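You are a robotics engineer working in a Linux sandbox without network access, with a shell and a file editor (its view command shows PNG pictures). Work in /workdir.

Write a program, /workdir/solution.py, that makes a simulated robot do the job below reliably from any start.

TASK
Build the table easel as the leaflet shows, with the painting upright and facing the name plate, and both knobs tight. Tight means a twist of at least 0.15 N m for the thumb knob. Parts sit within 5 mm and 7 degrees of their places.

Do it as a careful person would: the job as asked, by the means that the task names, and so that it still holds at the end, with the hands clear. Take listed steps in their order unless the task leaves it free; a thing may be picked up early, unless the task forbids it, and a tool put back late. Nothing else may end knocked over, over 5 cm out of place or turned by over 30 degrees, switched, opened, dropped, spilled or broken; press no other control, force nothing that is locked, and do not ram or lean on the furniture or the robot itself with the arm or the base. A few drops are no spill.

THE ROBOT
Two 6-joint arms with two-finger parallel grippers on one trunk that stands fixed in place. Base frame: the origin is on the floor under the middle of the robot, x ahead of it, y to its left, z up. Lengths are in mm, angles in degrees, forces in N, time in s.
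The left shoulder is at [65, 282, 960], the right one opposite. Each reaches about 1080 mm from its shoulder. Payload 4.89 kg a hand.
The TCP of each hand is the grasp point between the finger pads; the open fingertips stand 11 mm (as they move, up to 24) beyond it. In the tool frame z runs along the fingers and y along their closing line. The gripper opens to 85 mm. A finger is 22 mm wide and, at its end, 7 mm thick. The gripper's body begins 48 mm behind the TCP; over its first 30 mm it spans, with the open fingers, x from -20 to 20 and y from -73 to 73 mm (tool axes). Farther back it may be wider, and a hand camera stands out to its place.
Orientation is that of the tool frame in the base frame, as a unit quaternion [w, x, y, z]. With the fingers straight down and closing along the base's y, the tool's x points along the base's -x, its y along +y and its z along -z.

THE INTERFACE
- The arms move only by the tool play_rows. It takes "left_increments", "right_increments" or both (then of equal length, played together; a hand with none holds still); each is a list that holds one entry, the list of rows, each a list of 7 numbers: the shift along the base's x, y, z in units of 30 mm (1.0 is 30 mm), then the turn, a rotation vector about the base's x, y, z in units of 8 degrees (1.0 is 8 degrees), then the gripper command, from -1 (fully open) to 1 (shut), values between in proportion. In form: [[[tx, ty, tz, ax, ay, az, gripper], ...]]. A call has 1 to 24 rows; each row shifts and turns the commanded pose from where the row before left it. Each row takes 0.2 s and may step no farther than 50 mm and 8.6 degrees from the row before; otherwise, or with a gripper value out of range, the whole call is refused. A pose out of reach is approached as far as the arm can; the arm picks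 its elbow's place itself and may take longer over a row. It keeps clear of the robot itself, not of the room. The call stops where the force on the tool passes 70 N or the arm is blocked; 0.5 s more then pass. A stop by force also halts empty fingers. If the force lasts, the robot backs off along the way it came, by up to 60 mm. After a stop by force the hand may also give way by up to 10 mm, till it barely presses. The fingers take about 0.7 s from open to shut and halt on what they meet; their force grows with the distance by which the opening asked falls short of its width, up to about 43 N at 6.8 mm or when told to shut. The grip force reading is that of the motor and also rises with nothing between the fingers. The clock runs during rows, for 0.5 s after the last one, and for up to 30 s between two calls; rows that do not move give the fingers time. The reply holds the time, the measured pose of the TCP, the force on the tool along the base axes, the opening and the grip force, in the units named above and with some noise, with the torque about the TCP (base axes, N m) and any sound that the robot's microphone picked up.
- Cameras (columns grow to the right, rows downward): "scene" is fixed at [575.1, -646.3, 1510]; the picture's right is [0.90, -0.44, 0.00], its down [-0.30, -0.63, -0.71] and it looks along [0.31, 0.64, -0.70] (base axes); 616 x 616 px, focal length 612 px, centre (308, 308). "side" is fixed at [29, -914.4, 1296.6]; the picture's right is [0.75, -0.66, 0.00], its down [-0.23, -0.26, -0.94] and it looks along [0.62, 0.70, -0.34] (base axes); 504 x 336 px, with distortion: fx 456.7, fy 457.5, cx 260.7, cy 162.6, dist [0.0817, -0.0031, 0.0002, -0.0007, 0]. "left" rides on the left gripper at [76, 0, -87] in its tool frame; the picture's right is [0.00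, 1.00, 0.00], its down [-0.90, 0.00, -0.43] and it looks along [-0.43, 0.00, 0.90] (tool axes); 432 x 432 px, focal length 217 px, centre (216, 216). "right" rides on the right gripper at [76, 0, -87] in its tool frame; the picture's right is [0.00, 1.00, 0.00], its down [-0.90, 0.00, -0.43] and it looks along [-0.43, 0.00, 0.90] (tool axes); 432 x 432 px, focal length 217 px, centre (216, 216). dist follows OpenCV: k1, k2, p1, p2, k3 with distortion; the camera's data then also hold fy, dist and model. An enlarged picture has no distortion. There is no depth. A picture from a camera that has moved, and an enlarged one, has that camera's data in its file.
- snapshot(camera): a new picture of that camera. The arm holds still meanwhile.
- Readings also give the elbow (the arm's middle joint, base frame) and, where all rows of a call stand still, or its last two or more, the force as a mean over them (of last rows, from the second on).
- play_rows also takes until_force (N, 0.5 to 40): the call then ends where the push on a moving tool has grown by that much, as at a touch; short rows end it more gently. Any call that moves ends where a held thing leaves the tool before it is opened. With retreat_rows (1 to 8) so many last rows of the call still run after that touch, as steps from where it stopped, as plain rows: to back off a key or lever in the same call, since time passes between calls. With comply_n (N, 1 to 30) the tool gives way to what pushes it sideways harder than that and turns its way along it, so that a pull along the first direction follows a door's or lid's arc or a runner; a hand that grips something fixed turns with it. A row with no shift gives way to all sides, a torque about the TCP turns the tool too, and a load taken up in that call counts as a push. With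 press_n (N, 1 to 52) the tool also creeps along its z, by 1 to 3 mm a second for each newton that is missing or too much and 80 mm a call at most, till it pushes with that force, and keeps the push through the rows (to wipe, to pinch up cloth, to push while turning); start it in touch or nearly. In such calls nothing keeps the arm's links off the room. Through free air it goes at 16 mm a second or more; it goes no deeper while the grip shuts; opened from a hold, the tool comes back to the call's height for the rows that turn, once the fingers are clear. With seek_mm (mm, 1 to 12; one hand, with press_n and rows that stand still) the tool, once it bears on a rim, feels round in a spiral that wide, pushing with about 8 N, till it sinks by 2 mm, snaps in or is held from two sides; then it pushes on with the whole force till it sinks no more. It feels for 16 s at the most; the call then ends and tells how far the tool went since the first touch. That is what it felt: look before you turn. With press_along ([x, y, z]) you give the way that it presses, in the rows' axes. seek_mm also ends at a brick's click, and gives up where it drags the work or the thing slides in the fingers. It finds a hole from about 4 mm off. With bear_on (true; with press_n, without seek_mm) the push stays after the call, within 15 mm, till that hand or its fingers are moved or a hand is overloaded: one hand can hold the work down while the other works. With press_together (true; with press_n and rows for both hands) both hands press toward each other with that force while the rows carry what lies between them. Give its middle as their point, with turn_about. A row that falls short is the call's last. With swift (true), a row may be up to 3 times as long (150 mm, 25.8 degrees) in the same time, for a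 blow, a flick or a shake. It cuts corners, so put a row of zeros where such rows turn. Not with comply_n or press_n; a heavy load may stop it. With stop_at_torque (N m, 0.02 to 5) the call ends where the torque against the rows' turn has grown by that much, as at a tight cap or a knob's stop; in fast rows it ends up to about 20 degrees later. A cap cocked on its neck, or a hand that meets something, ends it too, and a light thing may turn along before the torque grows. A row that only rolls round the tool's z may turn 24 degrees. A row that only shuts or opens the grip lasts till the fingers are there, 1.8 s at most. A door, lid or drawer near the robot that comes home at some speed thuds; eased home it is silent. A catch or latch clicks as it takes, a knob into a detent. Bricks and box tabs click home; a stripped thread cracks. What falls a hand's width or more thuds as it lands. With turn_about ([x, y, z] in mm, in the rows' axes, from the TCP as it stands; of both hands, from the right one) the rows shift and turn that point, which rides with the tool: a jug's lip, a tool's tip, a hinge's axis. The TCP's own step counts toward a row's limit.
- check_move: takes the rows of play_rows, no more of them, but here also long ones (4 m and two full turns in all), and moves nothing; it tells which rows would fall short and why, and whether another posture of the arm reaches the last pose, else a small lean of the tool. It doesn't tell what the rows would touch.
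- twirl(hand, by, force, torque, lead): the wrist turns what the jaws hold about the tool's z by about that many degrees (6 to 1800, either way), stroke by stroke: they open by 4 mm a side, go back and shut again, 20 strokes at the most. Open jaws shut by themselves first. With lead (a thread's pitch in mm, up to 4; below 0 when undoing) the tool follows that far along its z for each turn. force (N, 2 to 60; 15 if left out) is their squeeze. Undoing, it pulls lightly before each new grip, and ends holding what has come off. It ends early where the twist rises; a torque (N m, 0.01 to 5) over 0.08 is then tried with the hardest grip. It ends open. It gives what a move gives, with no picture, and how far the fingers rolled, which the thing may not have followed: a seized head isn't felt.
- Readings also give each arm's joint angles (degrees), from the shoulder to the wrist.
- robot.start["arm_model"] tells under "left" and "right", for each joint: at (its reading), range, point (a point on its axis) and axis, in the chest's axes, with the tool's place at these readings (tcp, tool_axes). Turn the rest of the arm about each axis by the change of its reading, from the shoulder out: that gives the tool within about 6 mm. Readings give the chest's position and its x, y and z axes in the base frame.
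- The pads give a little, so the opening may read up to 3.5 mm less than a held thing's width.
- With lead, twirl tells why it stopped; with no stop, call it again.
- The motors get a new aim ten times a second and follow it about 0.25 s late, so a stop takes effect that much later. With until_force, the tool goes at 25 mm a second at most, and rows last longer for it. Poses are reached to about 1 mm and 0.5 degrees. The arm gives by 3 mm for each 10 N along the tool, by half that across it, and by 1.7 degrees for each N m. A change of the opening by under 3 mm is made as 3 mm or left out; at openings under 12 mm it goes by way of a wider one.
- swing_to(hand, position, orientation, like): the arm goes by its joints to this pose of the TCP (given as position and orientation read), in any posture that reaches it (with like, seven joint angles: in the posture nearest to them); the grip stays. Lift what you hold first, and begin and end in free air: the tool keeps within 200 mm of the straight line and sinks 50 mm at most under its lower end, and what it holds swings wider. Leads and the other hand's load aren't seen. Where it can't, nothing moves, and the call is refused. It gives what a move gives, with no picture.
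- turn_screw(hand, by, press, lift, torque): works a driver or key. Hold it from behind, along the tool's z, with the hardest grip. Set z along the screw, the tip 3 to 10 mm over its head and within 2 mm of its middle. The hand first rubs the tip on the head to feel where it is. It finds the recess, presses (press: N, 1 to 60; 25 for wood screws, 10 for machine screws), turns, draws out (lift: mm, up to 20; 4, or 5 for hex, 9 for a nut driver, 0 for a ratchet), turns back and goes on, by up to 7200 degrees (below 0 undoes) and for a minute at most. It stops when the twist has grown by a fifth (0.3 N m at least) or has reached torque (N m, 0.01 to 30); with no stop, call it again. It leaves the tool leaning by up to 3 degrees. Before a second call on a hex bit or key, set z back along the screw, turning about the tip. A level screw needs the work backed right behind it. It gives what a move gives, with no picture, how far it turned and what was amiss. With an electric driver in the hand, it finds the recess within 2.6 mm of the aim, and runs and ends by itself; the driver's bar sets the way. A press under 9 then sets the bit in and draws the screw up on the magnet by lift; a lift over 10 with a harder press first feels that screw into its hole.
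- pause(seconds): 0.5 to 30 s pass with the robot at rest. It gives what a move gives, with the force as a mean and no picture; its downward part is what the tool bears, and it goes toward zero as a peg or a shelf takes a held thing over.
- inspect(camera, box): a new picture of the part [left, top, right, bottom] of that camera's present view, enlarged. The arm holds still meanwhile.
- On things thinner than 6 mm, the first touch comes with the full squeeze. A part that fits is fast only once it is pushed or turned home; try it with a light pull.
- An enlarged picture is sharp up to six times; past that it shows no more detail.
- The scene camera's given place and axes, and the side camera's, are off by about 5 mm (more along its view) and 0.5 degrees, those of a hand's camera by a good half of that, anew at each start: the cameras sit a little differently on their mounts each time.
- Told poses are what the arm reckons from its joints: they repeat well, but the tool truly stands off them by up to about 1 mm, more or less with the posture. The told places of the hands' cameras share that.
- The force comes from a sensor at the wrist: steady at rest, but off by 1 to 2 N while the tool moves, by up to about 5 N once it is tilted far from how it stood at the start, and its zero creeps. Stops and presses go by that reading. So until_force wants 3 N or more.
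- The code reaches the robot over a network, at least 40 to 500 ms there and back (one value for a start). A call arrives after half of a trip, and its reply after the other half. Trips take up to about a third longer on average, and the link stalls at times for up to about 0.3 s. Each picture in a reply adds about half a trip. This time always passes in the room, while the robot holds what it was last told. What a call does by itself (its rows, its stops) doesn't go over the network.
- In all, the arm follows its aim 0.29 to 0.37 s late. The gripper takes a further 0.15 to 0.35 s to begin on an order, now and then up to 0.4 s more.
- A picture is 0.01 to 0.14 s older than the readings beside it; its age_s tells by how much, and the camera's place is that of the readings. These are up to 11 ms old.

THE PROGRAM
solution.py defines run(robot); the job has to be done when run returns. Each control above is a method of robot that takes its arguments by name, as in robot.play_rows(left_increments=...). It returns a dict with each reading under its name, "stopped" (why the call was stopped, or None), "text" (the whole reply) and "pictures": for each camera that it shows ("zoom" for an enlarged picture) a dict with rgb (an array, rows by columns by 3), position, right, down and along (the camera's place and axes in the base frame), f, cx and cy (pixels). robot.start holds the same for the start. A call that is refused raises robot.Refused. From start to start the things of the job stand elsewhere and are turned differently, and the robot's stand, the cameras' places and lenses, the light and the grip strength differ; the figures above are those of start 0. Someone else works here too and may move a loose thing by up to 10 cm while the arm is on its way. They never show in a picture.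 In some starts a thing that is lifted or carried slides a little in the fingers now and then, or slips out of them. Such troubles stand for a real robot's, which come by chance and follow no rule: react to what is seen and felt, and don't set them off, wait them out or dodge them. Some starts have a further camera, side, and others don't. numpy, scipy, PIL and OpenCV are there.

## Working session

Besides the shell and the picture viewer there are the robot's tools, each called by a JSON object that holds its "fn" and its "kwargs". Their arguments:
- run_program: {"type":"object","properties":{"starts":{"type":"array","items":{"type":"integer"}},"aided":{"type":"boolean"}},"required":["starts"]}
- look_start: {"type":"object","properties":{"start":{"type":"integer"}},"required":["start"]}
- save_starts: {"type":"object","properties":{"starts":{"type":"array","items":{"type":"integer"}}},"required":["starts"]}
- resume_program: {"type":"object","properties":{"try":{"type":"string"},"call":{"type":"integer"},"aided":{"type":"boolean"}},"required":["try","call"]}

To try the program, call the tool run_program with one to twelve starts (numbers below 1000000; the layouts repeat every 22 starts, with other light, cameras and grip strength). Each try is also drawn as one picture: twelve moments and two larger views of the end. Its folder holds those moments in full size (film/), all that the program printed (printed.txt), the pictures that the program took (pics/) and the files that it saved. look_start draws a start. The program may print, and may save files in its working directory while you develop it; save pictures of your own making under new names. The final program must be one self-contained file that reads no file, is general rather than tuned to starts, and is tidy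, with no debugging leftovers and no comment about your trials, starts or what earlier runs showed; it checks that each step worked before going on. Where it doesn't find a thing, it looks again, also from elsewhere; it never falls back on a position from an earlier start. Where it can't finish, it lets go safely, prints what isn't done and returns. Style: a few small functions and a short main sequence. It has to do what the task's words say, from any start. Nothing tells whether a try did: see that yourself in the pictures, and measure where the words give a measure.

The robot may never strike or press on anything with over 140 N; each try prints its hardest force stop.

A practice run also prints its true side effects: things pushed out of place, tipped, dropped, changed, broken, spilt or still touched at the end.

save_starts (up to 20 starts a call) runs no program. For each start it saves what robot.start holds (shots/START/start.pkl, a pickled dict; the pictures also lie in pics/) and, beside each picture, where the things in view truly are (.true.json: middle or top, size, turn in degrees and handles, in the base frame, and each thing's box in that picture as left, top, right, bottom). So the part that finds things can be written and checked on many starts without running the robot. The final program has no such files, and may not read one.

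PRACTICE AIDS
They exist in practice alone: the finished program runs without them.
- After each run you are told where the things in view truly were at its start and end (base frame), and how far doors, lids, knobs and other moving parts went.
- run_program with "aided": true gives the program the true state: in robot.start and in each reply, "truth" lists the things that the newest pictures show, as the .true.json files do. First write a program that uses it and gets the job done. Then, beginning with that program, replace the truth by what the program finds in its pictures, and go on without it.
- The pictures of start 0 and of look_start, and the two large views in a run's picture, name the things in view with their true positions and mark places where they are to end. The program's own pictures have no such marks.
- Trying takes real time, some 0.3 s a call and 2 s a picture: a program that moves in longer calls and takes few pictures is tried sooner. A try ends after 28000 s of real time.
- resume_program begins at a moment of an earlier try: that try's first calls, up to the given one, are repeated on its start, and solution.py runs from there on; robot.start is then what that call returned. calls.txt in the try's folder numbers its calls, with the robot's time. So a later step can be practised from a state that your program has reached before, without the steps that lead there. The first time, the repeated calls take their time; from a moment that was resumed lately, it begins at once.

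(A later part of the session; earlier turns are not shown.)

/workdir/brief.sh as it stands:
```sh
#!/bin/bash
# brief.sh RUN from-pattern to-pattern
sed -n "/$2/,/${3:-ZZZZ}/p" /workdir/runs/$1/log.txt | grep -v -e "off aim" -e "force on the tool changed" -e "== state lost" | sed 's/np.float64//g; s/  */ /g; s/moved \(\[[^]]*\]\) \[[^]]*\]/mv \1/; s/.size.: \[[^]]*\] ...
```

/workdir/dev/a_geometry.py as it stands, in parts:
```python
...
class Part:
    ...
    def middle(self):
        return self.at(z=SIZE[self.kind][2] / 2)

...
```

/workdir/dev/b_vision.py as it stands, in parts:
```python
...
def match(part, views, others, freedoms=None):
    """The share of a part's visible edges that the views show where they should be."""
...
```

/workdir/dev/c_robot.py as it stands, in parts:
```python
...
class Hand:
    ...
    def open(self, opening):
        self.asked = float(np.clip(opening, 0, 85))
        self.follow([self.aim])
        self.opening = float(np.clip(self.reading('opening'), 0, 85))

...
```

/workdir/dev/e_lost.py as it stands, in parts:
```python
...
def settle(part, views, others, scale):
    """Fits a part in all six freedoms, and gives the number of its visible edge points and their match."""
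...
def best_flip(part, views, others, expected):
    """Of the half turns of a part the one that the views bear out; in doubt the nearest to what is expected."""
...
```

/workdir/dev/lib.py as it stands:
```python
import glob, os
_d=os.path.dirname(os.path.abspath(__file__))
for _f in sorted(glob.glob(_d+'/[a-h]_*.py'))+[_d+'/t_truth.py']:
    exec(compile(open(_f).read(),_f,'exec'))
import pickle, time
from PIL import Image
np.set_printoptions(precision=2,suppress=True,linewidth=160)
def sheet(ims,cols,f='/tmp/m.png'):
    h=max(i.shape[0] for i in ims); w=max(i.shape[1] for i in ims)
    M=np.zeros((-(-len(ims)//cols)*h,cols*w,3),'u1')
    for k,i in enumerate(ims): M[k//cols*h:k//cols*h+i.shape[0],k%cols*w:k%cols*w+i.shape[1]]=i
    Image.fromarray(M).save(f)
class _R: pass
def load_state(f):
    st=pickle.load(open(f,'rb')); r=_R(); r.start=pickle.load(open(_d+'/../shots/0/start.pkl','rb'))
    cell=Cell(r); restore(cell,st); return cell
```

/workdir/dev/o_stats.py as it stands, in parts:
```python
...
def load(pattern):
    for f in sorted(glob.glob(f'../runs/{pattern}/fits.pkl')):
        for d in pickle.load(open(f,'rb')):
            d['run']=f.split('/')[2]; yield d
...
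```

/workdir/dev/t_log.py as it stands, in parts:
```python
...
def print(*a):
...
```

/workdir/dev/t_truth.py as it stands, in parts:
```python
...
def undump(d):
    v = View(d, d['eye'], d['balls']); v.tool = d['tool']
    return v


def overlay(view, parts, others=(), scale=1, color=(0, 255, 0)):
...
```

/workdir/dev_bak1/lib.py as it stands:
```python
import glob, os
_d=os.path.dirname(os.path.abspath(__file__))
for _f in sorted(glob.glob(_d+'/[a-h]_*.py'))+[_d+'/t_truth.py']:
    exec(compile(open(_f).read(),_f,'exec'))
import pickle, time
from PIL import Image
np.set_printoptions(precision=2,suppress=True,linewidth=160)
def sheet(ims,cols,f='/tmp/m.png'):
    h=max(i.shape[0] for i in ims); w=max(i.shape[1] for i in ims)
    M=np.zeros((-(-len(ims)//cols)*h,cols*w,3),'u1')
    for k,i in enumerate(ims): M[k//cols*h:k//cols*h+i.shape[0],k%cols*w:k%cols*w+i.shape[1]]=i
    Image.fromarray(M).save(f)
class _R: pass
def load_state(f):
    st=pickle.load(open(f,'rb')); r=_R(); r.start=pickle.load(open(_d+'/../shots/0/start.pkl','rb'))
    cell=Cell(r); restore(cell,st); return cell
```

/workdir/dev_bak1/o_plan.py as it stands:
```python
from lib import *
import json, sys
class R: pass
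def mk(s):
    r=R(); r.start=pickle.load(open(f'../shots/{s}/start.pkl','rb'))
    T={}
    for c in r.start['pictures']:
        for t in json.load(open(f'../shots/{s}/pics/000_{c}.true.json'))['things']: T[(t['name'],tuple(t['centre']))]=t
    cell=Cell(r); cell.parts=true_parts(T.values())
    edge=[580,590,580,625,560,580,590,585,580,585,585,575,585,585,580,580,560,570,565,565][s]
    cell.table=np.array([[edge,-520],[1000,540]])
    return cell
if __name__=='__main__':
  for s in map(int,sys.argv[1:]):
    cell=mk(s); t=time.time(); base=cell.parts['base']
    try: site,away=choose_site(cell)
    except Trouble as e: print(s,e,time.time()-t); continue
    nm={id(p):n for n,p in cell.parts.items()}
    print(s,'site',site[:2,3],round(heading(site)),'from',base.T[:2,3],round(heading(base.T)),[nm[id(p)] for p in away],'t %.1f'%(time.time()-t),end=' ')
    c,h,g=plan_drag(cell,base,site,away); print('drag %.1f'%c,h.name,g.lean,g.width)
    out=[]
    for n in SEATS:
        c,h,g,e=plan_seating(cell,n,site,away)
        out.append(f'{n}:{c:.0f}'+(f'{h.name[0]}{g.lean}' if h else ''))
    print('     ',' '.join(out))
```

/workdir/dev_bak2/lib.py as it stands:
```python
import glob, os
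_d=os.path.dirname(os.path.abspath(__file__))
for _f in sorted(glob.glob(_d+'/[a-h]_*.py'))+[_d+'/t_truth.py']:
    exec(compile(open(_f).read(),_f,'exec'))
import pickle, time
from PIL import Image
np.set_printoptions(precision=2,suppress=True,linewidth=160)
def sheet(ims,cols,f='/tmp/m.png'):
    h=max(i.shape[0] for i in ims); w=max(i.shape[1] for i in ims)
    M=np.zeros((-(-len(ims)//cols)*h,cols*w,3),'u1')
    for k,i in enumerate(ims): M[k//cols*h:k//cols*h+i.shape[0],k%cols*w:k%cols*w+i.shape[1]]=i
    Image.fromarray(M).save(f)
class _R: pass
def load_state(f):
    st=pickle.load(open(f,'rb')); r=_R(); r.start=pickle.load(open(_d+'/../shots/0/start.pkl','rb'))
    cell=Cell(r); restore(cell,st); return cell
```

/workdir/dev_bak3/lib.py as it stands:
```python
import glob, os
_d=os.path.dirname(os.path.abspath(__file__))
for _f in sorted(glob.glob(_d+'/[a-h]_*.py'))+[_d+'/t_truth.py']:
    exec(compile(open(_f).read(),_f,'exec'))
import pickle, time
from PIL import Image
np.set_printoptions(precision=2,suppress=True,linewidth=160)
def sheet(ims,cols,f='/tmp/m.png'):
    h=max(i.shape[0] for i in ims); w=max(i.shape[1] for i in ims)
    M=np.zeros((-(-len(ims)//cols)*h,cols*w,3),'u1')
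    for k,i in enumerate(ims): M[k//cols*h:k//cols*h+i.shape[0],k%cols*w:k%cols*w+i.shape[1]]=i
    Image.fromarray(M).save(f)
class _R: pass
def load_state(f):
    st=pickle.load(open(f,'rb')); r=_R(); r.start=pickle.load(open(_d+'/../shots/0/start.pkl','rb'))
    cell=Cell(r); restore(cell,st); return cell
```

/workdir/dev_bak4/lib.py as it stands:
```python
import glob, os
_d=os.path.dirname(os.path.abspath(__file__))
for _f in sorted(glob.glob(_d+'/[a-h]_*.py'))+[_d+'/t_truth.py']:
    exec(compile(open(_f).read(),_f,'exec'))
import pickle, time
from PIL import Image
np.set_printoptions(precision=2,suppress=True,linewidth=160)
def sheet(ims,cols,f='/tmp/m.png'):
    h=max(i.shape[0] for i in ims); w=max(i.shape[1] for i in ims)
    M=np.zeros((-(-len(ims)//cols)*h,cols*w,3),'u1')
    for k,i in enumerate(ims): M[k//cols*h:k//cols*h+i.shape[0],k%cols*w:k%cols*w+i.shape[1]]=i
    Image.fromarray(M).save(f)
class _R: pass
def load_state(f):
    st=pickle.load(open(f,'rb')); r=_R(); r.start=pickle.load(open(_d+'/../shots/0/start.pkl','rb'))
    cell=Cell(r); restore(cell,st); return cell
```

```bash
cd /workdir; for n in 108 111; do echo ==== $n; ./brief.sh 021_start$n "FORCED" | grep -v -e "^ fit" -e pecks -e shortfall | head -60; done
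```

```text
==== 108
FORCED DROP post 1 row 3 of 7 [758.33 81.1 915.54]
Trying again: forced drop of post 1.
 TILTED {'name': 'easel post', 'centre': [724.0, 126.0, 754.0], 'yaw': -71.0, 'tilt': 85, 'foot_top_z': [740.0, 769.0]}
 stock [((109.8), 'post 1'), ((1.7), 'post 2'), ((1.4), 'crest'), ((1.2), 'panel block')] 16 table [ 577.5 -655. 1035.02 592.5 ]
 find#11 [80] post at [758. 81.] -> tilt 85 q 0.81 err [-0.1 0.1 0.4] true ([724.0, 126.0, 754.0], 85, 740.0) cpu 24
 find#12 [90] post at [711. 122.] -> tilt 85 q 0.81 err [0. 0.3 0.2] true ([724.0, 126.0, 754.0], 85, 740.0) cpu 22
== state reloc12 call 90 t 215.8
 relocate post 1 tilt 85 -> 90 [966. 4. 747.] cpu 1
 pick post left lean 10 w 14 cost 12.3 at [811.81 156.16 746.82] -71
 find#16 [116] post at [890. 80.] -> tilt 90 q 0.65 err [0.1 0. 0. ] true ([900.0, 70.0, 747.0], 90, 740.0) cpu 25
 pick post left lean 45 w 14 cost 14.6 at [965.47 3.81 747. ] 58
== state post 1 call 138 t 347.7
 pick post left lean 0 w 14 cost 0.0 at [872.95 334.11 746.28] -76
 [147] heard: ['heard: thud']
FORCED DROP post 2 row 3 of 16 [857.24 174.98 964.94]
Trying again: forced drop of post 2.
 TILTED {'name': 'easel post', 'centre': [893.0, 167.0, 766.0], 'yaw': 104.0, 'tilt': 105, 'foot_top_z': [736.0, 797.0]}
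 stock [((95.4), 'post 2'), ((2.8), 'post 1'), ((2.0), 'base'), ((1.5), 'rail')] 16 table [ 577.5 -655. 1035.32 595. ]
 find#26 [177] post at [857. 175.] -> tilt 105 q 0.62 err [-0.2 0.1 -1.1] true ([893.0, 167.0, 766.0], 105, 736.0) cpu 17
 find#27 [186] post at [895. 154.] -> tilt 105 q 0.81 err [-0.4 -0. -0.4] true ([893.0, 167.0, 766.0], 105, 736.0) cpu 16
== state reloc27 call 186 t 461.2
 relocate post 2 tilt 105 -> 90 [900. 103. 747.] cpu 0
 pick post left lean 15 w 14 cost 12.8 at [873.25 254.7 789.68] -168
 find#31 [213] post at [900. -4.] -> tilt 90 q 0.71 err [-0.4 0.2 0. ] true ([901.0, 9.0, 747.0], 90, 740.0) cpu 18
 pick post right lean 45 w 14 cost 14.5 at [899.85 102.21 747. ] -180
== state post 2 call 235 t 585.4
 pick collar right lean 35 w 28 cost 3.5 at [619.02 158.69 740.57] 46
 [244] heard: ['heard: thud']
FORCED DROP collar 1 row 6 of 13 [ 702.99 102.27 1007.21]
Trying again: forced drop of collar 1.
 TILTED {'name': 'collar', 'centre': [684.0, 144.0, 754.0], 'yaw': -18.0, 'tilt': 90, 'foot_top_z': [740.0, 768.0]}
 stock [((257.3), 'collar 1'), ((2.1), 'post 1'), ((1.4), 'crest'), ((1.3), 'rail')] 16 table [ 577.5 -655. 1035.17 592.5 ]
 find#41 [274] collar at [703. 102.] -> tilt 90 q 0.85 err [-0.5 -0.1 -0.2] true ([684.0, 144.0, 754.0], 90, 740.0) cpu 8
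 find#42 [287] collar at [684. 145.] -> None true ([684.0, 144.0, 754.0], 90, 740.0) cpu 24
 find#43 [298] collar at [703. -98.] -> None true ([684.0, 144.0, 754.0], 90, 740.0) cpu 18
 find#44 [308] collar at [703. 302.] -> None true ([684.0, 144.0, 754.0], 90, 740.0) cpu 18
 find#45 [320] collar at [903. 102.] -> None true ([684.0, 144.0, 754.0], 90, 740.0) cpu 17
 find#46 [331] collar at [903. -98.] -> None true ([684.0, 144.0, 754.0], 90, 740.0) cpu 16
 find#47 [340] collar at [903. 302.] -> None true ([684.0, 144.0, 754.0], 90, 740.0) cpu 18
 find#48 [350] collar at [ 703. -298.] -> tilt 79 q 0.45 err [ 135.4 -369.4 20.5] true ([684.0, 144.0, 754.0], 90, 740.0) cpu 6
 find#49 [361] collar at [ 820. -226.] -> tilt 84 q 0.70 err [ 174.6 -452.5 36.2] true ([684.0, 144.0, 754.0], 90, 740.0) cpu 7
== state reloc49 call 361 t 999.7
 relocate collar 1 tilt 84 -> 0 [ 900. -375. 740.] cpu 1
 pick collar right lean 50 w 28 cost 22.0 at [ 849.83 -313.2 789.13] -69
Trying again: the collar is not where it was.
 TILTED {'name': 'collar', 'centre': [684.0, 144.0, 754.0], 'yaw': -18.0, 'tilt': 90, 'foot_top_z': [740.0, 768.0]}
 stock [((418.5), 'collar 1'), ((2.7), 'post 1'), ((1.8), 'base'), ((1.5), 'crest')] 16 table [ 577.5 -655. 1035.33 595. ]
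 find#54 [394] collar at [ 859. -304.] -> None true ([684.0, 144.0, 754.0], 90, 740.0) cpu 16
 find#55 [403] collar at [ 859. -504.] -> None true ([684.0, 144.0, 754.0], 90, 740.0) cpu 18
 find#56 [413] collar at [ 859. -104.] -> tilt 79 q 0.61 err [ 170.5 -447.5 36. ] true ([684.0, 144.0, 754.0], 90, 740.0) cpu 5
 find#57 [421] collar at [ 855. -304.] -> None true ([684.0, 144.0, 754.0], 90, 740.0) cpu 20
 find#58 [430] collar at [ 659. -304.] -> None true ([684.0, 144.0, 754.0], 90, 740.0) cpu 17
 find#59 [439] collar at [1005. -304.] -> None true ([684.0, 144.0, 754.0], 90, 740.0) cpu 11
 find#60 [447] collar at [ 659. -504.] -> None true ([684.0, 144.0, 754.0], 90, 740.0) cpu 19
 find#61 [457] collar at [ 659. -104.] -> None true ([684.0, 144.0, 754.0], 90, 740.0) cpu 16
 find#62 [465] collar at [1005. -504.] -> None true ([684.0, 144.0, 754.0], 90, 740.0) cpu 10
 find#63 [475] collar at [1005. -104.] -> None true ([684.0, 144.0, 754.0], 90, 740.0) cpu 13
 find#64 [483] collar at [ 859. -585.] -> None true ([684.0, 144.0, 754.0], 90, 740.0) cpu 20
 find#65 [494] collar at [859. 96.] -> None true ([684.0, 144.0, 754.0], 90, 740.0) cpu 16
 find#66 [503] collar at [ 659. -585.] -> None true ([684.0, 144.0, 754.0], 90, 740.0) cpu 15
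==== 111
FORCED DROP post 1 row 7 of 18 [ 756.5 176.77 1023.04]
Trying again: forced drop of post 1.
 TILTED {'name': 'easel post', 'centre': [681.0, 259.0, 747.0], 'yaw': 87.0, 'tilt': 90, 'foot_top_z': [740.0, 754.0]}
 stock [((109.4), 'post 2'), ((2.8), 'post 1'), ((1.3), 'ledge'), ((1.2), 'panel block')] 16 table [ 577.5 -507.5 1000. 697.5]
 find#14 [94] post at [756. 177.] -> tilt 90 q 0.72 err [0.6 0.4 0. ] true ([681.0, 259.0, 747.0], 90, 740.0) cpu 21
 find#15 [104] post at [668. 259.] -> tilt 90 q 0.70 err [ 0.1 -0.7 0. ] true ([681.0, 259.0, 747.0], 90, 740.0) cpu 23
 pick post left lean 45 w 14 cost 14.6 at [773.99 262.14 747. ] -91
== state post 1 call 126 t 309.3
 pick post left lean 2 w 14 cost 0.0 at [876.57 415.38 746.03] -85
Trying again: the post is not where it was.
 stock [((3.5), 'post 2'), ((1.5), 'crest'), ((1.4), 'knob 1'), ((1.3), 'base')] 16 table [ 577.5 -507.5 1000. 697.5]
 find#25 [157] post at [874. 416.] -> tilt 0 q 0.76 err [-0.5 -1.1 -0. ] true ([886.0, 307.0, 839.0], 0, 746.0) cpu 17
 find#26 [165] post at [886. 306.] -> tilt 0 q 0.77 err [ 0.2 -0.9 -2.1] true ([886.0, 307.0, 839.0], 0, 746.0) cpu 18
 pick post left lean 0 w 14 cost 0.0 at [886.24 306.11 743.9 ] -85
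FORCED DROP post 2 row 7 of 10 [789.36 54.16 885.34]
Trying again: forced drop of post 2.
 TILTED {'name': 'easel post', 'centre': [782.0, -21.0, 769.0], 'yaw': -90.0, 'tilt': 106, 'foot_top_z': [736.0, 802.0]}
 stock [((349.2), 'post 2'), ((1.6), 'base'), ((1.5), 'ledge'), ((1.4), 'crest')] 16 table [ 577.5 -505. 1000. 697.5]
 find#30 [204] post at [789. 54.] -> tilt 107 q 0.80 err [-0.3 -0.2 2.3] true ([782.0, -21.0, 769.0], 106, 736.0) cpu 15
 find#31 [215] post at [781. -34.] -> tilt 106 q 0.27 err [ 0.1 -0.6 -1.1] true ([782.0, -21.0, 769.0], 106, 736.0) cpu 20
 pick post right lean 46 w 14 cost 16.0 at [787.53 67.39 794.24] 177
== state post 2 call 237 t 606.5
 pick collar left lean 35 w 28 cost 3.5 at [720.9 304.78 740.27] 61
 [247] heard: ['heard: thud']
FORCED DROP collar 1 row 11 of 14 [613.31 54.79 963.51]
Trying again: forced drop of collar 1.
 TILTED {'name': 'collar', 'centre': [600.0, 154.0, 750.0], 'yaw': 75.0, 'tilt': 180, 'foot_top_z': [740.0, 760.0]}
 stock [((1.6), 'post 2'), ((1.4), 'post 1'), ((1.4), 'ledge'), ((1.4), 'crest')] 16 table [ 577.5 -505. 1000. 697.5]
 find#41 [276] collar at [648. 55.] -> tilt 0 q 0.74 err [0.1 0.6 0. ] true ([600.0, 154.0, 750.0], 180, 740.0) cpu 9
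 find#42 [285] collar at [600. 155.] -> None true ([600.0, 154.0, 750.0], 180, 740.0) cpu 26
 find#43 [295] collar at [648. 154.] -> tilt 0 q 0.74 err [ 0.1 -0. 0. ] true ([600.0, 154.0, 750.0], 180, 740.0) cpu 9
 find#44 [305] collar at [600. 155.] -> None true ([600.0, 154.0, 750.0], 180, 740.0) cpu 25
 find#45 [315] collar at [ 648. -145.] -> None true ([600.0, 154.0, 750.0], 180, 740.0) cpu 17
 find#46 [326] collar at [648. 255.] -> tilt 0 q 0.78 err [ 0.1 -1.2 0. ] true ([600.0, 154.0, 750.0], 180, 740.0) cpu 8
 find#47 [336] collar at [600. 154.] -> None true ([600.0, 154.0, 750.0], 180, 740.0) cpu 26
 find#48 [347] collar at [813. 55.] -> None true ([600.0, 154.0, 750.0], 180, 740.0) cpu 15
 find#49 [357] collar at [ 813. -145.] -> None true ([600.0, 154.0, 750.0], 180, 740.0) cpu 19
 find#50 [367] collar at [813. 255.] -> None true ([600.0, 154.0, 750.0], 180, 740.0) cpu 16
 find#51 [378] collar at [ 648. -345.] -> None true ([600.0, 154.0, 750.0], 180, 740.0) cpu 19
 find#52 [388] collar at [648. 455.] -> None true ([600.0, 154.0, 750.0], 180, 740.0) cpu 20
 find#53 [399] collar at [970. 55.] -> None true ([600.0, 154.0, 750.0], 180, 740.0) cpu 14
 find#54 [407] collar at [ 813. -345.] -> None true ([600.0, 154.0, 750.0], 180, 740.0) cpu 17
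 find#55 [416] collar at [813. 455.] -> None true ([600.0, 154.0, 750.0], 180, 740.0) cpu 16
 find#56 [427] collar at [ 970. -145.] -> None true ([600.0, 154.0, 750.0], 180, 740.0) cpu 12
 find#57 [436] collar at [970. 255.] -> None true ([600.0, 154.0, 750.0], 180, 740.0) cpu 18
Not done: collar 1, collar 2, ledge, painting, bar, rail, knob 1, knob 2, crest, plate (the collar 1 is lost).
```

```bash
cd /workdir; for n in 109 113; do echo ==== $n; ./brief.sh 021_start$n "FORCED" | grep -v -e pecks -e shortfall | head -50; done
```

```text
==== 109
FORCED DROP post 1 row 8 of 12 [651.35 -41.5 914.74]
Trying again: forced drop of post 1.
 TILTED {'name': 'easel post', 'centre': [633.0, 27.0, 747.0], 'yaw': -71.0, 'tilt': 90, 'foot_top_z': [740.0, 754.0]}
 stock [((109.7), 'post 1'), ((24.6), 'painting'), ((23.9), 'plate'), ((23.7), 'panel block')] 16 table [ 577.5 -562.5 1000. 695. ]
 find#11 [77] post at [651. -42.] -> tilt 90 q 0.84 err [ 0.5 -0.3 0. ] true ([633.0, 27.0, 747.0], 90, 740.0) cpu 24
 find#12 [85] post at [621. 22.] -> tilt 90 q 0.89 err [ 0.6 -0.3 0. ] true ([633.0, 27.0, 747.0], 90, 740.0) cpu 21
== state reloc12 call 85 t 214.4
Trying again: the post 1 is out of reach.
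 TILTED {'name': 'easel post', 'centre': [633.0, 27.0, 747.0], 'yaw': -71.0, 'tilt': 90, 'foot_top_z': [740.0, 754.0]}
 stock [((109.8), 'post 2'), ((24.9), 'painting'), ((24.0), 'plate'), ((23.7), 'panel block')] 16 table [ 577.5 -562.5 1000. 695. ]
 find#14 [113] post at [648. 27.] -> tilt 90 q 0.85 err [-241.9 -348.4 -92. ] true ([893.0, 381.0, 839.0], 0, 746.0) cpu 21
 find#15 [123] post at [664. 37.] -> tilt 90 q 0.89 err [-259.3 -354. -92. ] true ([893.0, 381.0, 839.0], 0, 746.0) cpu 22
== state reloc15 call 123 t 340.0
Trying again: the post 1 is out of reach.
 TILTED {'name': 'easel post', 'centre': [633.0, 27.0, 747.0], 'yaw': -71.0, 'tilt': 90, 'foot_top_z': [740.0, 754.0]}
 stock [((109.8), 'post 1'), ((25.0), 'painting'), ((24.4), 'plate'), ((24.4), 'panel block')] 16 table [ 577.5 -562.5 1000. 695. ]
 find#17 [150] post at [648. 27.] -> tilt 90 q 0.84 err [-1.3 -1.1 0. ] true ([633.0, 27.0, 747.0], 90, 740.0) cpu 18
 find#18 [159] post at [619. 22.] -> tilt 90 q 0.90 err [ 0.8 -0.4 0. ] true ([633.0, 27.0, 747.0], 90, 740.0) cpu 17
== state reloc18 call 159 t 456.1
Trying again: the post 1 is out of reach.
 TILTED {'name': 'easel post', 'centre': [633.0, 27.0, 747.0], 'yaw': -71.0, 'tilt': 90, 'foot_top_z': [740.0, 754.0]}
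 stock [((109.8), 'post 2'), ((24.8), 'painting'), ((24.2), 'plate'), ((24.2), 'panel block')] 16 table [ 577.5 -560. 1000. 695. ]
 find#20 [187] post at [648. 27.] -> tilt 90 q 0.84 err [-261.8 -355.2 -92. ] true ([893.0, 381.0, 839.0], 0, 746.0) cpu 15
 find#21 [196] post at [618. 21.] -> tilt 90 q 0.82 err [-259.3 -354.2 -92. ] true ([893.0, 381.0, 839.0], 0, 746.0) cpu 22
== state reloc21 call 196 t 563.1
Trying again: the post 1 is out of reach.
 TILTED {'name': 'easel post', 'centre': [633.0, 27.0, 747.0], 'yaw': -71.0, 'tilt': 90, 'foot_top_z': [740.0, 754.0]}
 stock [((109.9), 'post 1'), ((25.0), 'painting'), ((24.2), 'plate'), ((24.0), 'panel block')] 16 table [ 577.5 -562.5 1000. 695. ]
 find#23 [223] post at [648. 27.] -> tilt 90 q 0.82 err [-1.4 -1.2 0. ] true ([633.0, 27.0, 747.0], 90, 740.0) cpu 16
 find#24 [233] post at [619. 21.] -> tilt 90 q 0.86 err [ 0.3 -0.5 0. ] true ([633.0, 27.0, 747.0], 90, 740.0) cpu 23
== state reloc24 call 233 t 678.8
Trying again: the post 1 is out of reach.
 TILTED {'name': 'easel post', 'centre': [633.0, 27.0, 747.0], 'yaw': -71.0, 'tilt': 90, 'foot_top_z': [740.0, 754.0]}
 stock [((109.7), 'post 1'), ((25.2), 'painting'), ((24.3), 'plate'), ((24.1), 'panel block')] 16 table [ 577.5 -562.5 1000. 695. ]
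 find#26 [261] post at [648. 26.] -> tilt 90 q 0.83 err [-1.4 -1.1 0. ] true ([633.0, 27.0, 747.0], 90, 740.0) cpu 22
 find#27 [270] post at [619. 21.] -> tilt 90 q 0.82 err [ 0.6 -0.2 0. ] true ([633.0, 27.0, 747.0], 90, 740.0) cpu 23
Not done: post 1, post 2, collar 1, collar 2, ledge, painting, bar, rail, knob 1, knob 2, crest, plate (the same step went wrong six times).
==== 113
FORCED DROP post 1 row 4 of 23 [ 907.29 292.17 1064.29]
Trying again: forced drop of post 1.
 TILTED {'name': 'easel post', 'centre': [884.0, 518.0, 762.0], 'yaw': 99.0, 'tilt': 98, 'foot_top_z': [743.0, 781.0]}
 stock [((109.6), 'post 2'), ((1.7), 'painting'), ((1.6), 'collar 1'), ((1.5), 'panel block')] 16 table [ 627.5 -555. 1046.81 695. ]
 find#8 [66] post at [907. 292.] -> tilt 0 q 0.71 err [ 15.5 -225.6 76.8] true ([884.0, 518.0, 762.0], 98, 743.0) cpu 24
 find#9 [74] post at [899. 292.] -> None true ([884.0, 518.0, 762.0], 98, 743.0) cpu 60
 find#10 [84] post at [907. 92.] -> tilt 0 q 0.83 err [ 14.4 -223.5 79.3] true ([884.0, 518.0, 762.0], 98, 743.0) cpu 21
 find#11 [92] post at [898. 294.] -> None true ([884.0, 518.0, 762.0], 98, 743.0) cpu 51
 find#12 [101] post at [907. 492.] -> tilt 98 q 0.85 err [ 0.6 -1.1 -0.9] true ([884.0, 518.0, 762.0], 98, 743.0) cpu 18
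 find#13 [109] post at [884. 530.] -> tilt 97 q 0.71 err [ 1.2 -1.6 -0.6] true ([884.0, 518.0, 762.0], 98, 743.0) cpu 15
 pick post left lean 53 w 14 cost 15.3 at [886.33 424.14 773.39] -178
 fit#14 [111] t=412 locate post q=0.82 mv [0.09 0.67 0.12] err [ 1.35 -0.94 -0.2 ] yaw -178.0/99.0 z[743.0, 781.0]
 fit#15 [113] t=414 take post q=0.88 mv [0.3 0.17 0.06] err [ 1.56 -0.74 0.1 ] yaw -178.0/99.0 z[743.0, 781.0]
 fit#16 [121] t=433 sight_bearer base q=0.91 mv [-0.64 -0.29 -0.64] err [-0.31 -0.59 -0.64] yaw -61.9/-62.0 z[740.0, 770.0]
 fit#17 [122] t=433 check_hold post q=0.94 mv [0.19 0.4 0.25] err [-0.11 -0.96 0.8 ] yaw 27.7/117.0 z[793.0, 980.0]
 fit#18 [127] t=442 check_hold post q=0.94 mv [-0.02 -0.11 0.05] err [ 0.21 -1.75 0.77] yaw 27.7/117.0 z[746.0, 932.0]
 fit#19 [131] t=448 locate post q=0.83 mv [ 0.33 -0.48 0.18] err [ 0.66 -1.43 -0.45] yaw 27.2/118.0 z[746.0, 932.0]
== state post 1 call 131 t 447.9
 pick post left lean 0 w 14 cost 0.0 at [910.82 401.95 746.26] -97
 fit#20 [133] t=452 locate post q=0.20 mv [1.95 0.21 0.01] err [ 13.9 109.06 0.27] yaw -95.9/-96.0 z[746.0, 932.0]
 fit#21 [135] t=455 locate post q=0.17 mv [ 1.28 0.34 -0.01] err [ 13.11 108.89 0.25] yaw -96.5/-96.0 z[746.0, 932.0]
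Trying again: the post is not where it was.
 stock [((1.6), 'painting'), ((1.5), 'bar'), ((1.4), 'panel block'), ((1.4), 'collar 1')] 16 table [ 627.5 -555. 1046.92 695. ]
 find#23 [164] post at [911. 402.] -> tilt 0 q 0.72 err [ 1. -1.2 -0.7] true ([899.0, 293.0, 839.0], 0, 746.0) cpu 15
 find#24 [172] post at [900. 292.] -> None true ([899.0, 293.0, 839.0], 0, 746.0) cpu 50
 find#25 [180] post at [898. 293.] -> tilt 0 q 0.74 err [ 0.8 -0.4 0.2] true ([899.0, 293.0, 839.0], 0, 746.0) cpu 21
 find#26 [188] post at [900. 293.] -> None true ([899.0, 293.0, 839.0], 0, 746.0) cpu 60
 find#27 [197] post at [911. 202.] -> tilt 0 q 0.77 err [ 0.7 -0.4 -0.7] true ([899.0, 293.0, 839.0], 0, 746.0) cpu 20
 find#28 [206] post at [900. 293.] -> tilt 0 q 0.58 err [ 0.3 -0.5 -0.3] true ([899.0, 293.0, 839.0], 0, 746.0) cpu 21
 pick post left lean 0 w 14 cost 0.0 at [899.31 292.47 745.7 ] -96
 fit#29 [208] t=753 locate post q=0.91 mv [-0.11 -0.23 0.14] err [ 0.39 -0.82 -0.16] yaw -96.3/-96.0 z[746.0, 932.0]
 fit#30 [210] t=756 take post q=0.90 mv [-0.41 0.1 0.02] err [ 0.01 -0.71 -0.14] yaw -96.3/-96.0 z[746.0, 932.0]
 [215] heard: ['heard: thud']
FORCED DROP post 2 row 4 of 8 [732.91 116.4 915.64]
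Trying again: forced drop of post 2.
 TILTED {'name': 'easel post', 'centre': [711.0, 168.0, 747.0], 'yaw': 121.0, 'tilt': 90, 'foot_top_z': [740.0, 754.0]}
 stock [((243.3), 'post 2'), ((1.8), 'painting'), ((1.7), 'bar'), ((1.6), 'panel block')] 16 table [ 627.5 -555. 1047.08 695. ]
 find#32 [243] post at [733. 116.] -> tilt 90 q 0.82 err [ 0.3 -1.7 0. ] true ([711.0, 168.0, 747.0], 90, 740.0) cpu 19
 find#33 [251] post at [699. 160.] -> tilt 90 q 0.83 err [ 0.1 -1.3 0. ] true ([711.0, 168.0, 747.0], 90, 740.0) cpu 22
== state reloc33 call 251 t 873.7
Trying again: the post 2 is out of reach.
 TILTED {'name': 'easel post', 'centre': [711.0, 168.0, 747.0], 'yaw': 121.0, 'tilt': 90, 'foot_top_z': [740.0, 754.0]}
 stock [((321.3), 'post 2'), ((2.0), 'painting'), ((1.8), 'panel block'), ((1.7), 'plate')] 16 table [ 627.5 -552.5 1047.08 695. ]
 find#35 [279] post at [711. 167.] -> tilt 90 q 0.79 err [ 0.2 -1.8 0. ] true ([711.0, 168.0, 747.0], 90, 740.0) cpu 22
 find#36 [287] post at [699. 160.] -> tilt 90 q 0.82 err [-0.1 -1.4 0. ] true ([711.0, 168.0, 747.0], 90, 740.0) cpu 21
== state reloc36 call 287 t 1001.6
Trying again: the post 2 is out of reach.
 TILTED {'name': 'easel post', 'centre': [711.0, 168.0, 747.0], 'yaw': 121.0, 'tilt': 90, 'foot_top_z': [740.0, 754.0]}
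 stock [((243.2), 'post 2'), ((1.8), 'painting'), ((1.6), 'panel block'), ((1.5), 'plate')] 16 table [ 627.5 -555. 1046.8 695. ]
 find#38 [317] post at [711. 167.] -> tilt 90 q 0.75 err [ 0.2 -1.8 0. ] true ([711.0, 168.0, 747.0], 90, 740.0) cpu 20
```

```bash
cd /workdir; python mont.py /tmp/m.png 1 1700 runs/021_start108/f042_find.jpg runs/021_start111/f042_find.jpg runs/021_start113/f024_find.jpg 2>&1 | tail -1; cat mont.py; python -c "
from PIL import Image
ims=[Image.open(f) for f in ['runs/021_start108/f042_find.jpg','runs/021_start111/f042_find.jpg','runs/021_start113/f024_find.jpg']]
print([i.size for i in ims])
W=max(i.size[0] for i in ims); H=sum(i.size[1] for i in ims)
M=Image.new('RGB',(W,H)); y=0
for i in ims: M.paste(i,(0,y)); y+=i.size[1]
M.save('/tmp/m.png')"
```

```text
import sys
from PIL import Image, ImageDraw
out=sys.argv[1]; cols=int(sys.argv[2]); size=int(sys.argv[3]); fs=sys.argv[4:]
rows=(len(fs)+cols-1)//cols
M=Image.new('RGB',(cols*size,rows*size))
for i,f in enumerate(fs):
    im=Image.open(f).convert('RGB'); s=size/max(im.size); im=im.resize((int(im.size[0]*s),int(im.size[1]*s)),Image.LANCZOS)
    ImageDraw.Draw(im).text((3,3),'/'.join(f.split('/')[-3:])[-40:],fill=(255,0,255))
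    M.paste(im,((i%cols)*size,(i//cols)*size))
M.save(out)
[(1728, 432), (1728, 432), (1728, 432)]
```

View /tmp/m.png

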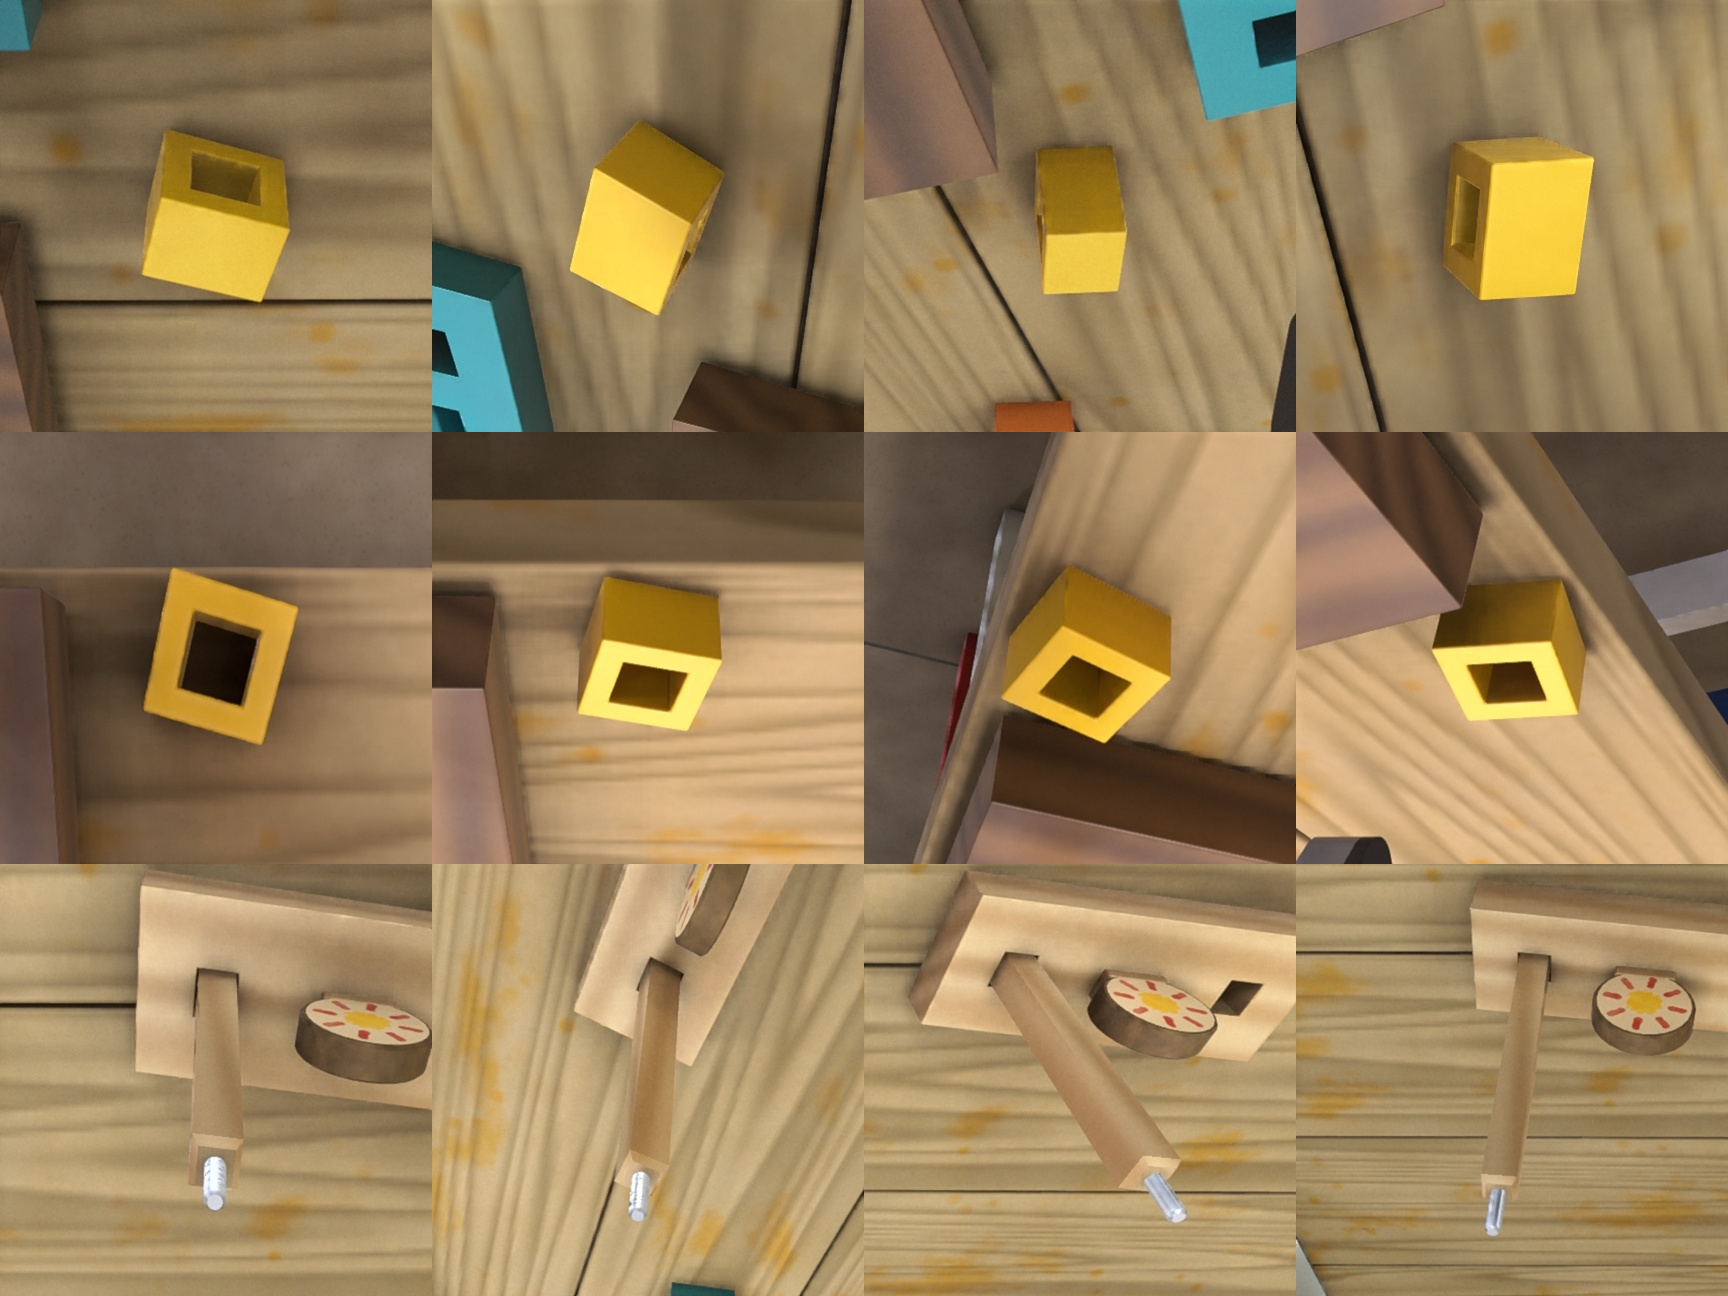

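```bash
cd /workdir/dev; cat > o_f.py <<'EOF'
from lib import *
import sys
for arg in sys.argv[1:]:
    run,n=arg.split(':')
    F=[f for f in pickle.load(open(f'../runs/{run}/finds.pkl','rb')) if f['n']==int(n)][0]
    views=[undump(v) for v in F['views']]; others=[Part(k,T) for k,T in F['others']]
    print(arg,F['kind'],F['t'],[round(v.f) for v in views])
    ims=[]
    for T in F['guesses']:
        p=Part(F['kind'],T); print(' guess',match(p,views,others),[round(match(p,[v],others),2) for v in views])
        print(' settle',settle(p,views,others,1.0),[round(match(p,[v],others),2) for v in views], p.middle())
        ims+=[overlay(v,[p],others) for v in views]
        q,p=best_flip(p,views,others,F['last']); print(' flip',q)
    sheet(ims,4,f'/tmp/m_{run}_{n}.png')
EOF
python o_f.py 021_start108:42 021_start111:42 021_start113:24 021_start111:31; python ../mont.py /tmp/m.png 1 100 /tmp/m_021_start108_42.png; python -c "
from PIL import Image
ims=[Image.open('/tmp/m_021_start%s.png'%s) for s in ('108_42','111_42','113_24')]
M=Image.new('RGB',(1728,1296))
for k,i in enumerate(ims): M.paste(i,(0,432*k))
M.save('/tmp/m.png')"
```

```text
021_start108:42 collar {'name': 'collar', 'centre': [684.0, 144.0, 754.0], 'size': [28.0, 28.0, 20.0], 'yaw': -18.0, 'tilt': 90, 'foot_top_z': [740.0, 768.0]} [829, 689, 1089, 966]
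 guess 0.1940754925971956 [np.float64(0.33), np.float64(0.13), np.float64(0.13), np.float64(0.14)]
 settle (1059, np.float64(0.5610524131645472)) [np.float64(0.66), np.float64(0.31), np.float64(0.51), np.float64(0.71)] [684.24 143.95 753.71]
 flip 0.5640088403703529
021_start111:42 collar {'name': 'collar', 'centre': [600.0, 154.0, 750.0], 'size': [28.0, 28.0, 20.0], 'yaw': 75.0, 'tilt': 180, 'foot_top_z': [740.0, 760.0]} [801, 1089, 1052, 1089]
 guess 0.23783765480471894 [np.float64(0.1), np.float64(0.32), np.float64(0.03), np.float64(0.48)]
 settle (1367, np.float64(0.4145501897035963)) [np.float64(0.68), np.float64(0.6), np.float64(0.21), np.float64(0.32)] [600.44 153.85 750.88]
 flip 0.4074027125479619
021_start113:24 post {'name': 'easel post', 'centre': [899.0, 293.0, 839.0], 'size': [14.0, 14.0, 186.0], 'yaw': -96.0, 'tilt': 0, 'foot_top_z': [746.0, 932.0]} [852, 844, 875, 937]
 guess 0.37015097507714373 [np.float64(0.4), np.float64(0.55), np.float64(0.22), np.float64(0.4)]
 settle (1591, np.float64(0.5668551580783965)) [np.float64(0.87), np.float64(0.28), np.float64(0.57), np.float64(0.54)] [899.07 292.22 838.18]
 flip 0.5640187147474467
021_start111:31 post {'name': 'easel post', 'centre': [782.0, -21.0, 769.0], 'size': [14.0, 14.0, 186.0], 'yaw': -90.0, 'tilt': 106, 'foot_top_z': [736.0, 802.0]} [496, 520, 585, 660]
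 guess 0.555456243852212 [np.float64(0.82), np.float64(0.22), np.float64(0.16), np.float64(0.85)]
 settle (1854, np.float64(0.6658212598630224)) [np.float64(0.85), np.float64(0.19), np.float64(0.72), np.float64(0.82)] [781.8  -21.07 770.83]
 flip 0.6883405802239116
```

View /tmp/m.png

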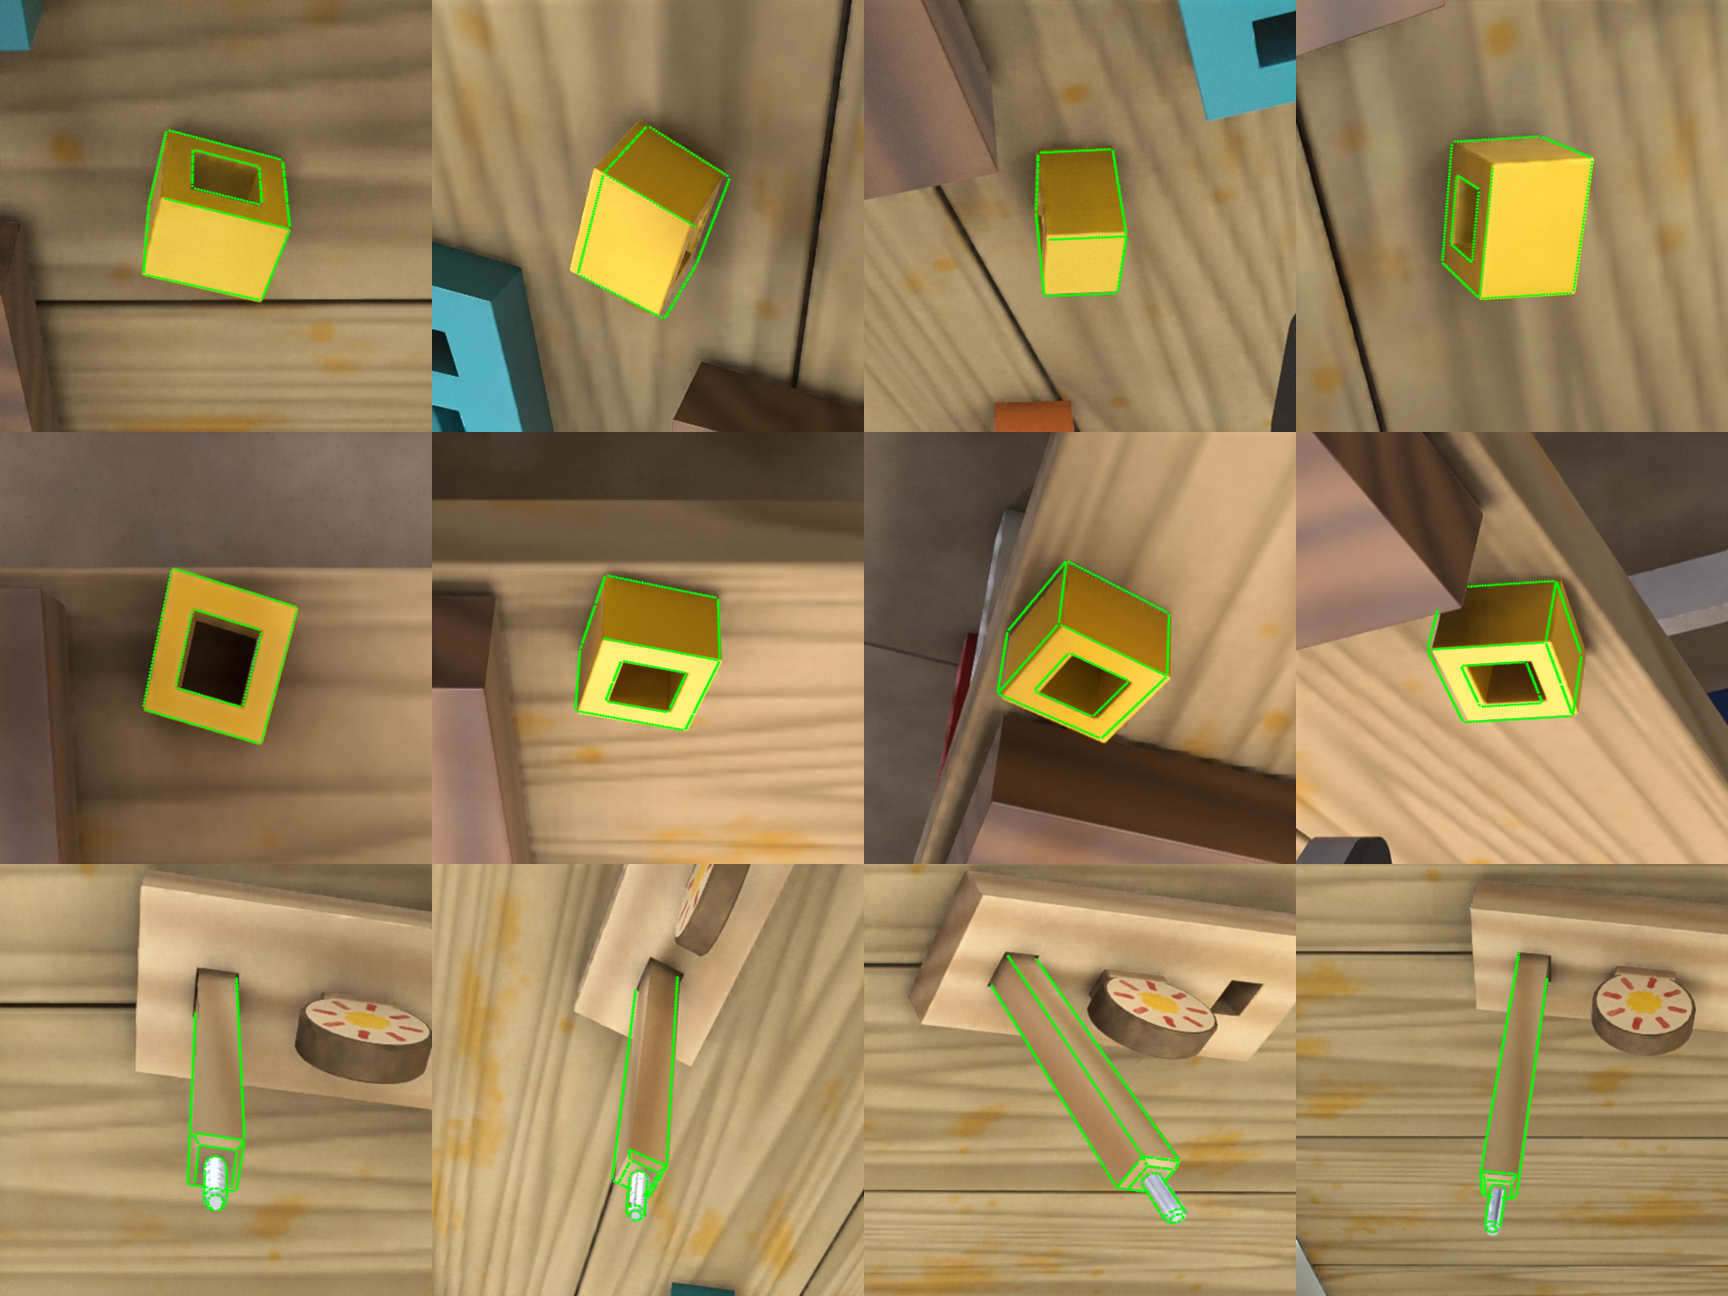

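```bash
cd /workdir; ls runs/021_start109/*lost* runs/021_start113/*lost*; python -c "
from PIL import Image
fs=['runs/021_start108/f049_find.jpg','runs/021_start109/f012_find.jpg','runs/021_start113/f033_find.jpg']
M=Image.new('RGB',(1728,1296))
for k,f in enumerate(fs): M.paste(Image.open(f),(0,432*k))
M.save('/tmp/m.png')"; cat dev/o_right.py
```

```text
runs/021_start109/f010_lost.jpg
runs/021_start109/f013_lost.jpg
runs/021_start109/f016_lost.jpg
runs/021_start109/f019_lost.jpg
runs/021_start109/f022_lost.jpg
runs/021_start109/f025_lost.jpg
runs/021_start109/state_lost10.pkl
runs/021_start109/state_lost13.pkl
runs/021_start109/state_lost16.pkl
runs/021_start109/state_lost19.pkl
runs/021_start109/state_lost22.pkl
runs/021_start109/state_lost25.pkl
runs/021_start113/f007_lost.jpg
runs/021_start113/f022_lost.jpg
runs/021_start113/f031_lost.jpg
runs/021_start113/f034_lost.jpg
runs/021_start113/f037_lost.jpg
runs/021_start113/f040_lost.jpg
runs/021_start113/f043_lost.jpg
runs/021_start113/state_lost22.pkl
runs/021_start113/state_lost31.pkl
runs/021_start113/state_lost34.pkl
runs/021_start113/state_lost37.pkl
runs/021_start113/state_lost40.pkl
runs/021_start113/state_lost43.pkl
runs/021_start113/state_lost7.pkl
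from o_plan import *
rng=np.random.default_rng(int(sys.argv[1]))
def tilt(T): return round(float(np.degrees(np.arccos(np.clip(T[2,2],-1,1)))))
def camlean(T): return (180-tilt(T))*(-1 if T[2,0]>0 else 1)
for f in sys.argv[2:]:
    run,name=f.split(':'); name=name.replace('_',' ')
    prev=(['site']+list(SEATS))[list(SEATS).index(name)].replace(' ','')
    cell=load_state(f'../runs/{run}/state_{prev}.pkl'); site=cell.parts['base'].T; kind=kind_of(name); part=cell.parts[name]; home=part.middle()
    ways={'post':[90*X],'crest':[90*X],'plate':[90*X,-90*X,180*X,0*X],'collar':[90*X],'knob':[90*X,180*X,45*X,130*X],'painting':[0*X,70*X]}.get(kind,[90*X,180*X,20*Y])
    for way in ways:
      for rep in range(2):
        while True:
            T=shift(*(home[:2]+rng.uniform(0,0.7)*(site[:2,3]-home[:2])+rng.normal(0,40,2)))@turn(rng.uniform(0,360)*Z)@resting(kind,way)
            if cell.solids(but=[part]).distance(Part(kind,T).points()).min()>3 and on_table(cell,Part(kind,T).points(),0): break
        part.T=T; out=[]; t=time.time()
        for _ in range(4):
            c,h,g,goal=plan_seating(cell,name,site)
            if h: out.append('SEAT %s c%.0f w%.0f %d>%d'%(h.name[0],c,g.width,camlean(part.T@g.T),camlean(goal@g.T))); break
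            try: spot,h,g=plan_relocation(cell,name,site)
            except Trouble as e: out.append('STUCK'); break
            out.append('[%s c%.0f w%.0f %d>%d tilt %d %s]'%(h.name[0],g.cost,g.width,camlean(part.T@g.T),camlean(spot@g.T),tilt(spot),spot[:2,3].round()) if h else 'DRAG'); part.T=spot
        print(name,way,T[:2,3].round(),' '.join(out),'%.0fs'%(time.time()-t),flush=True)
```

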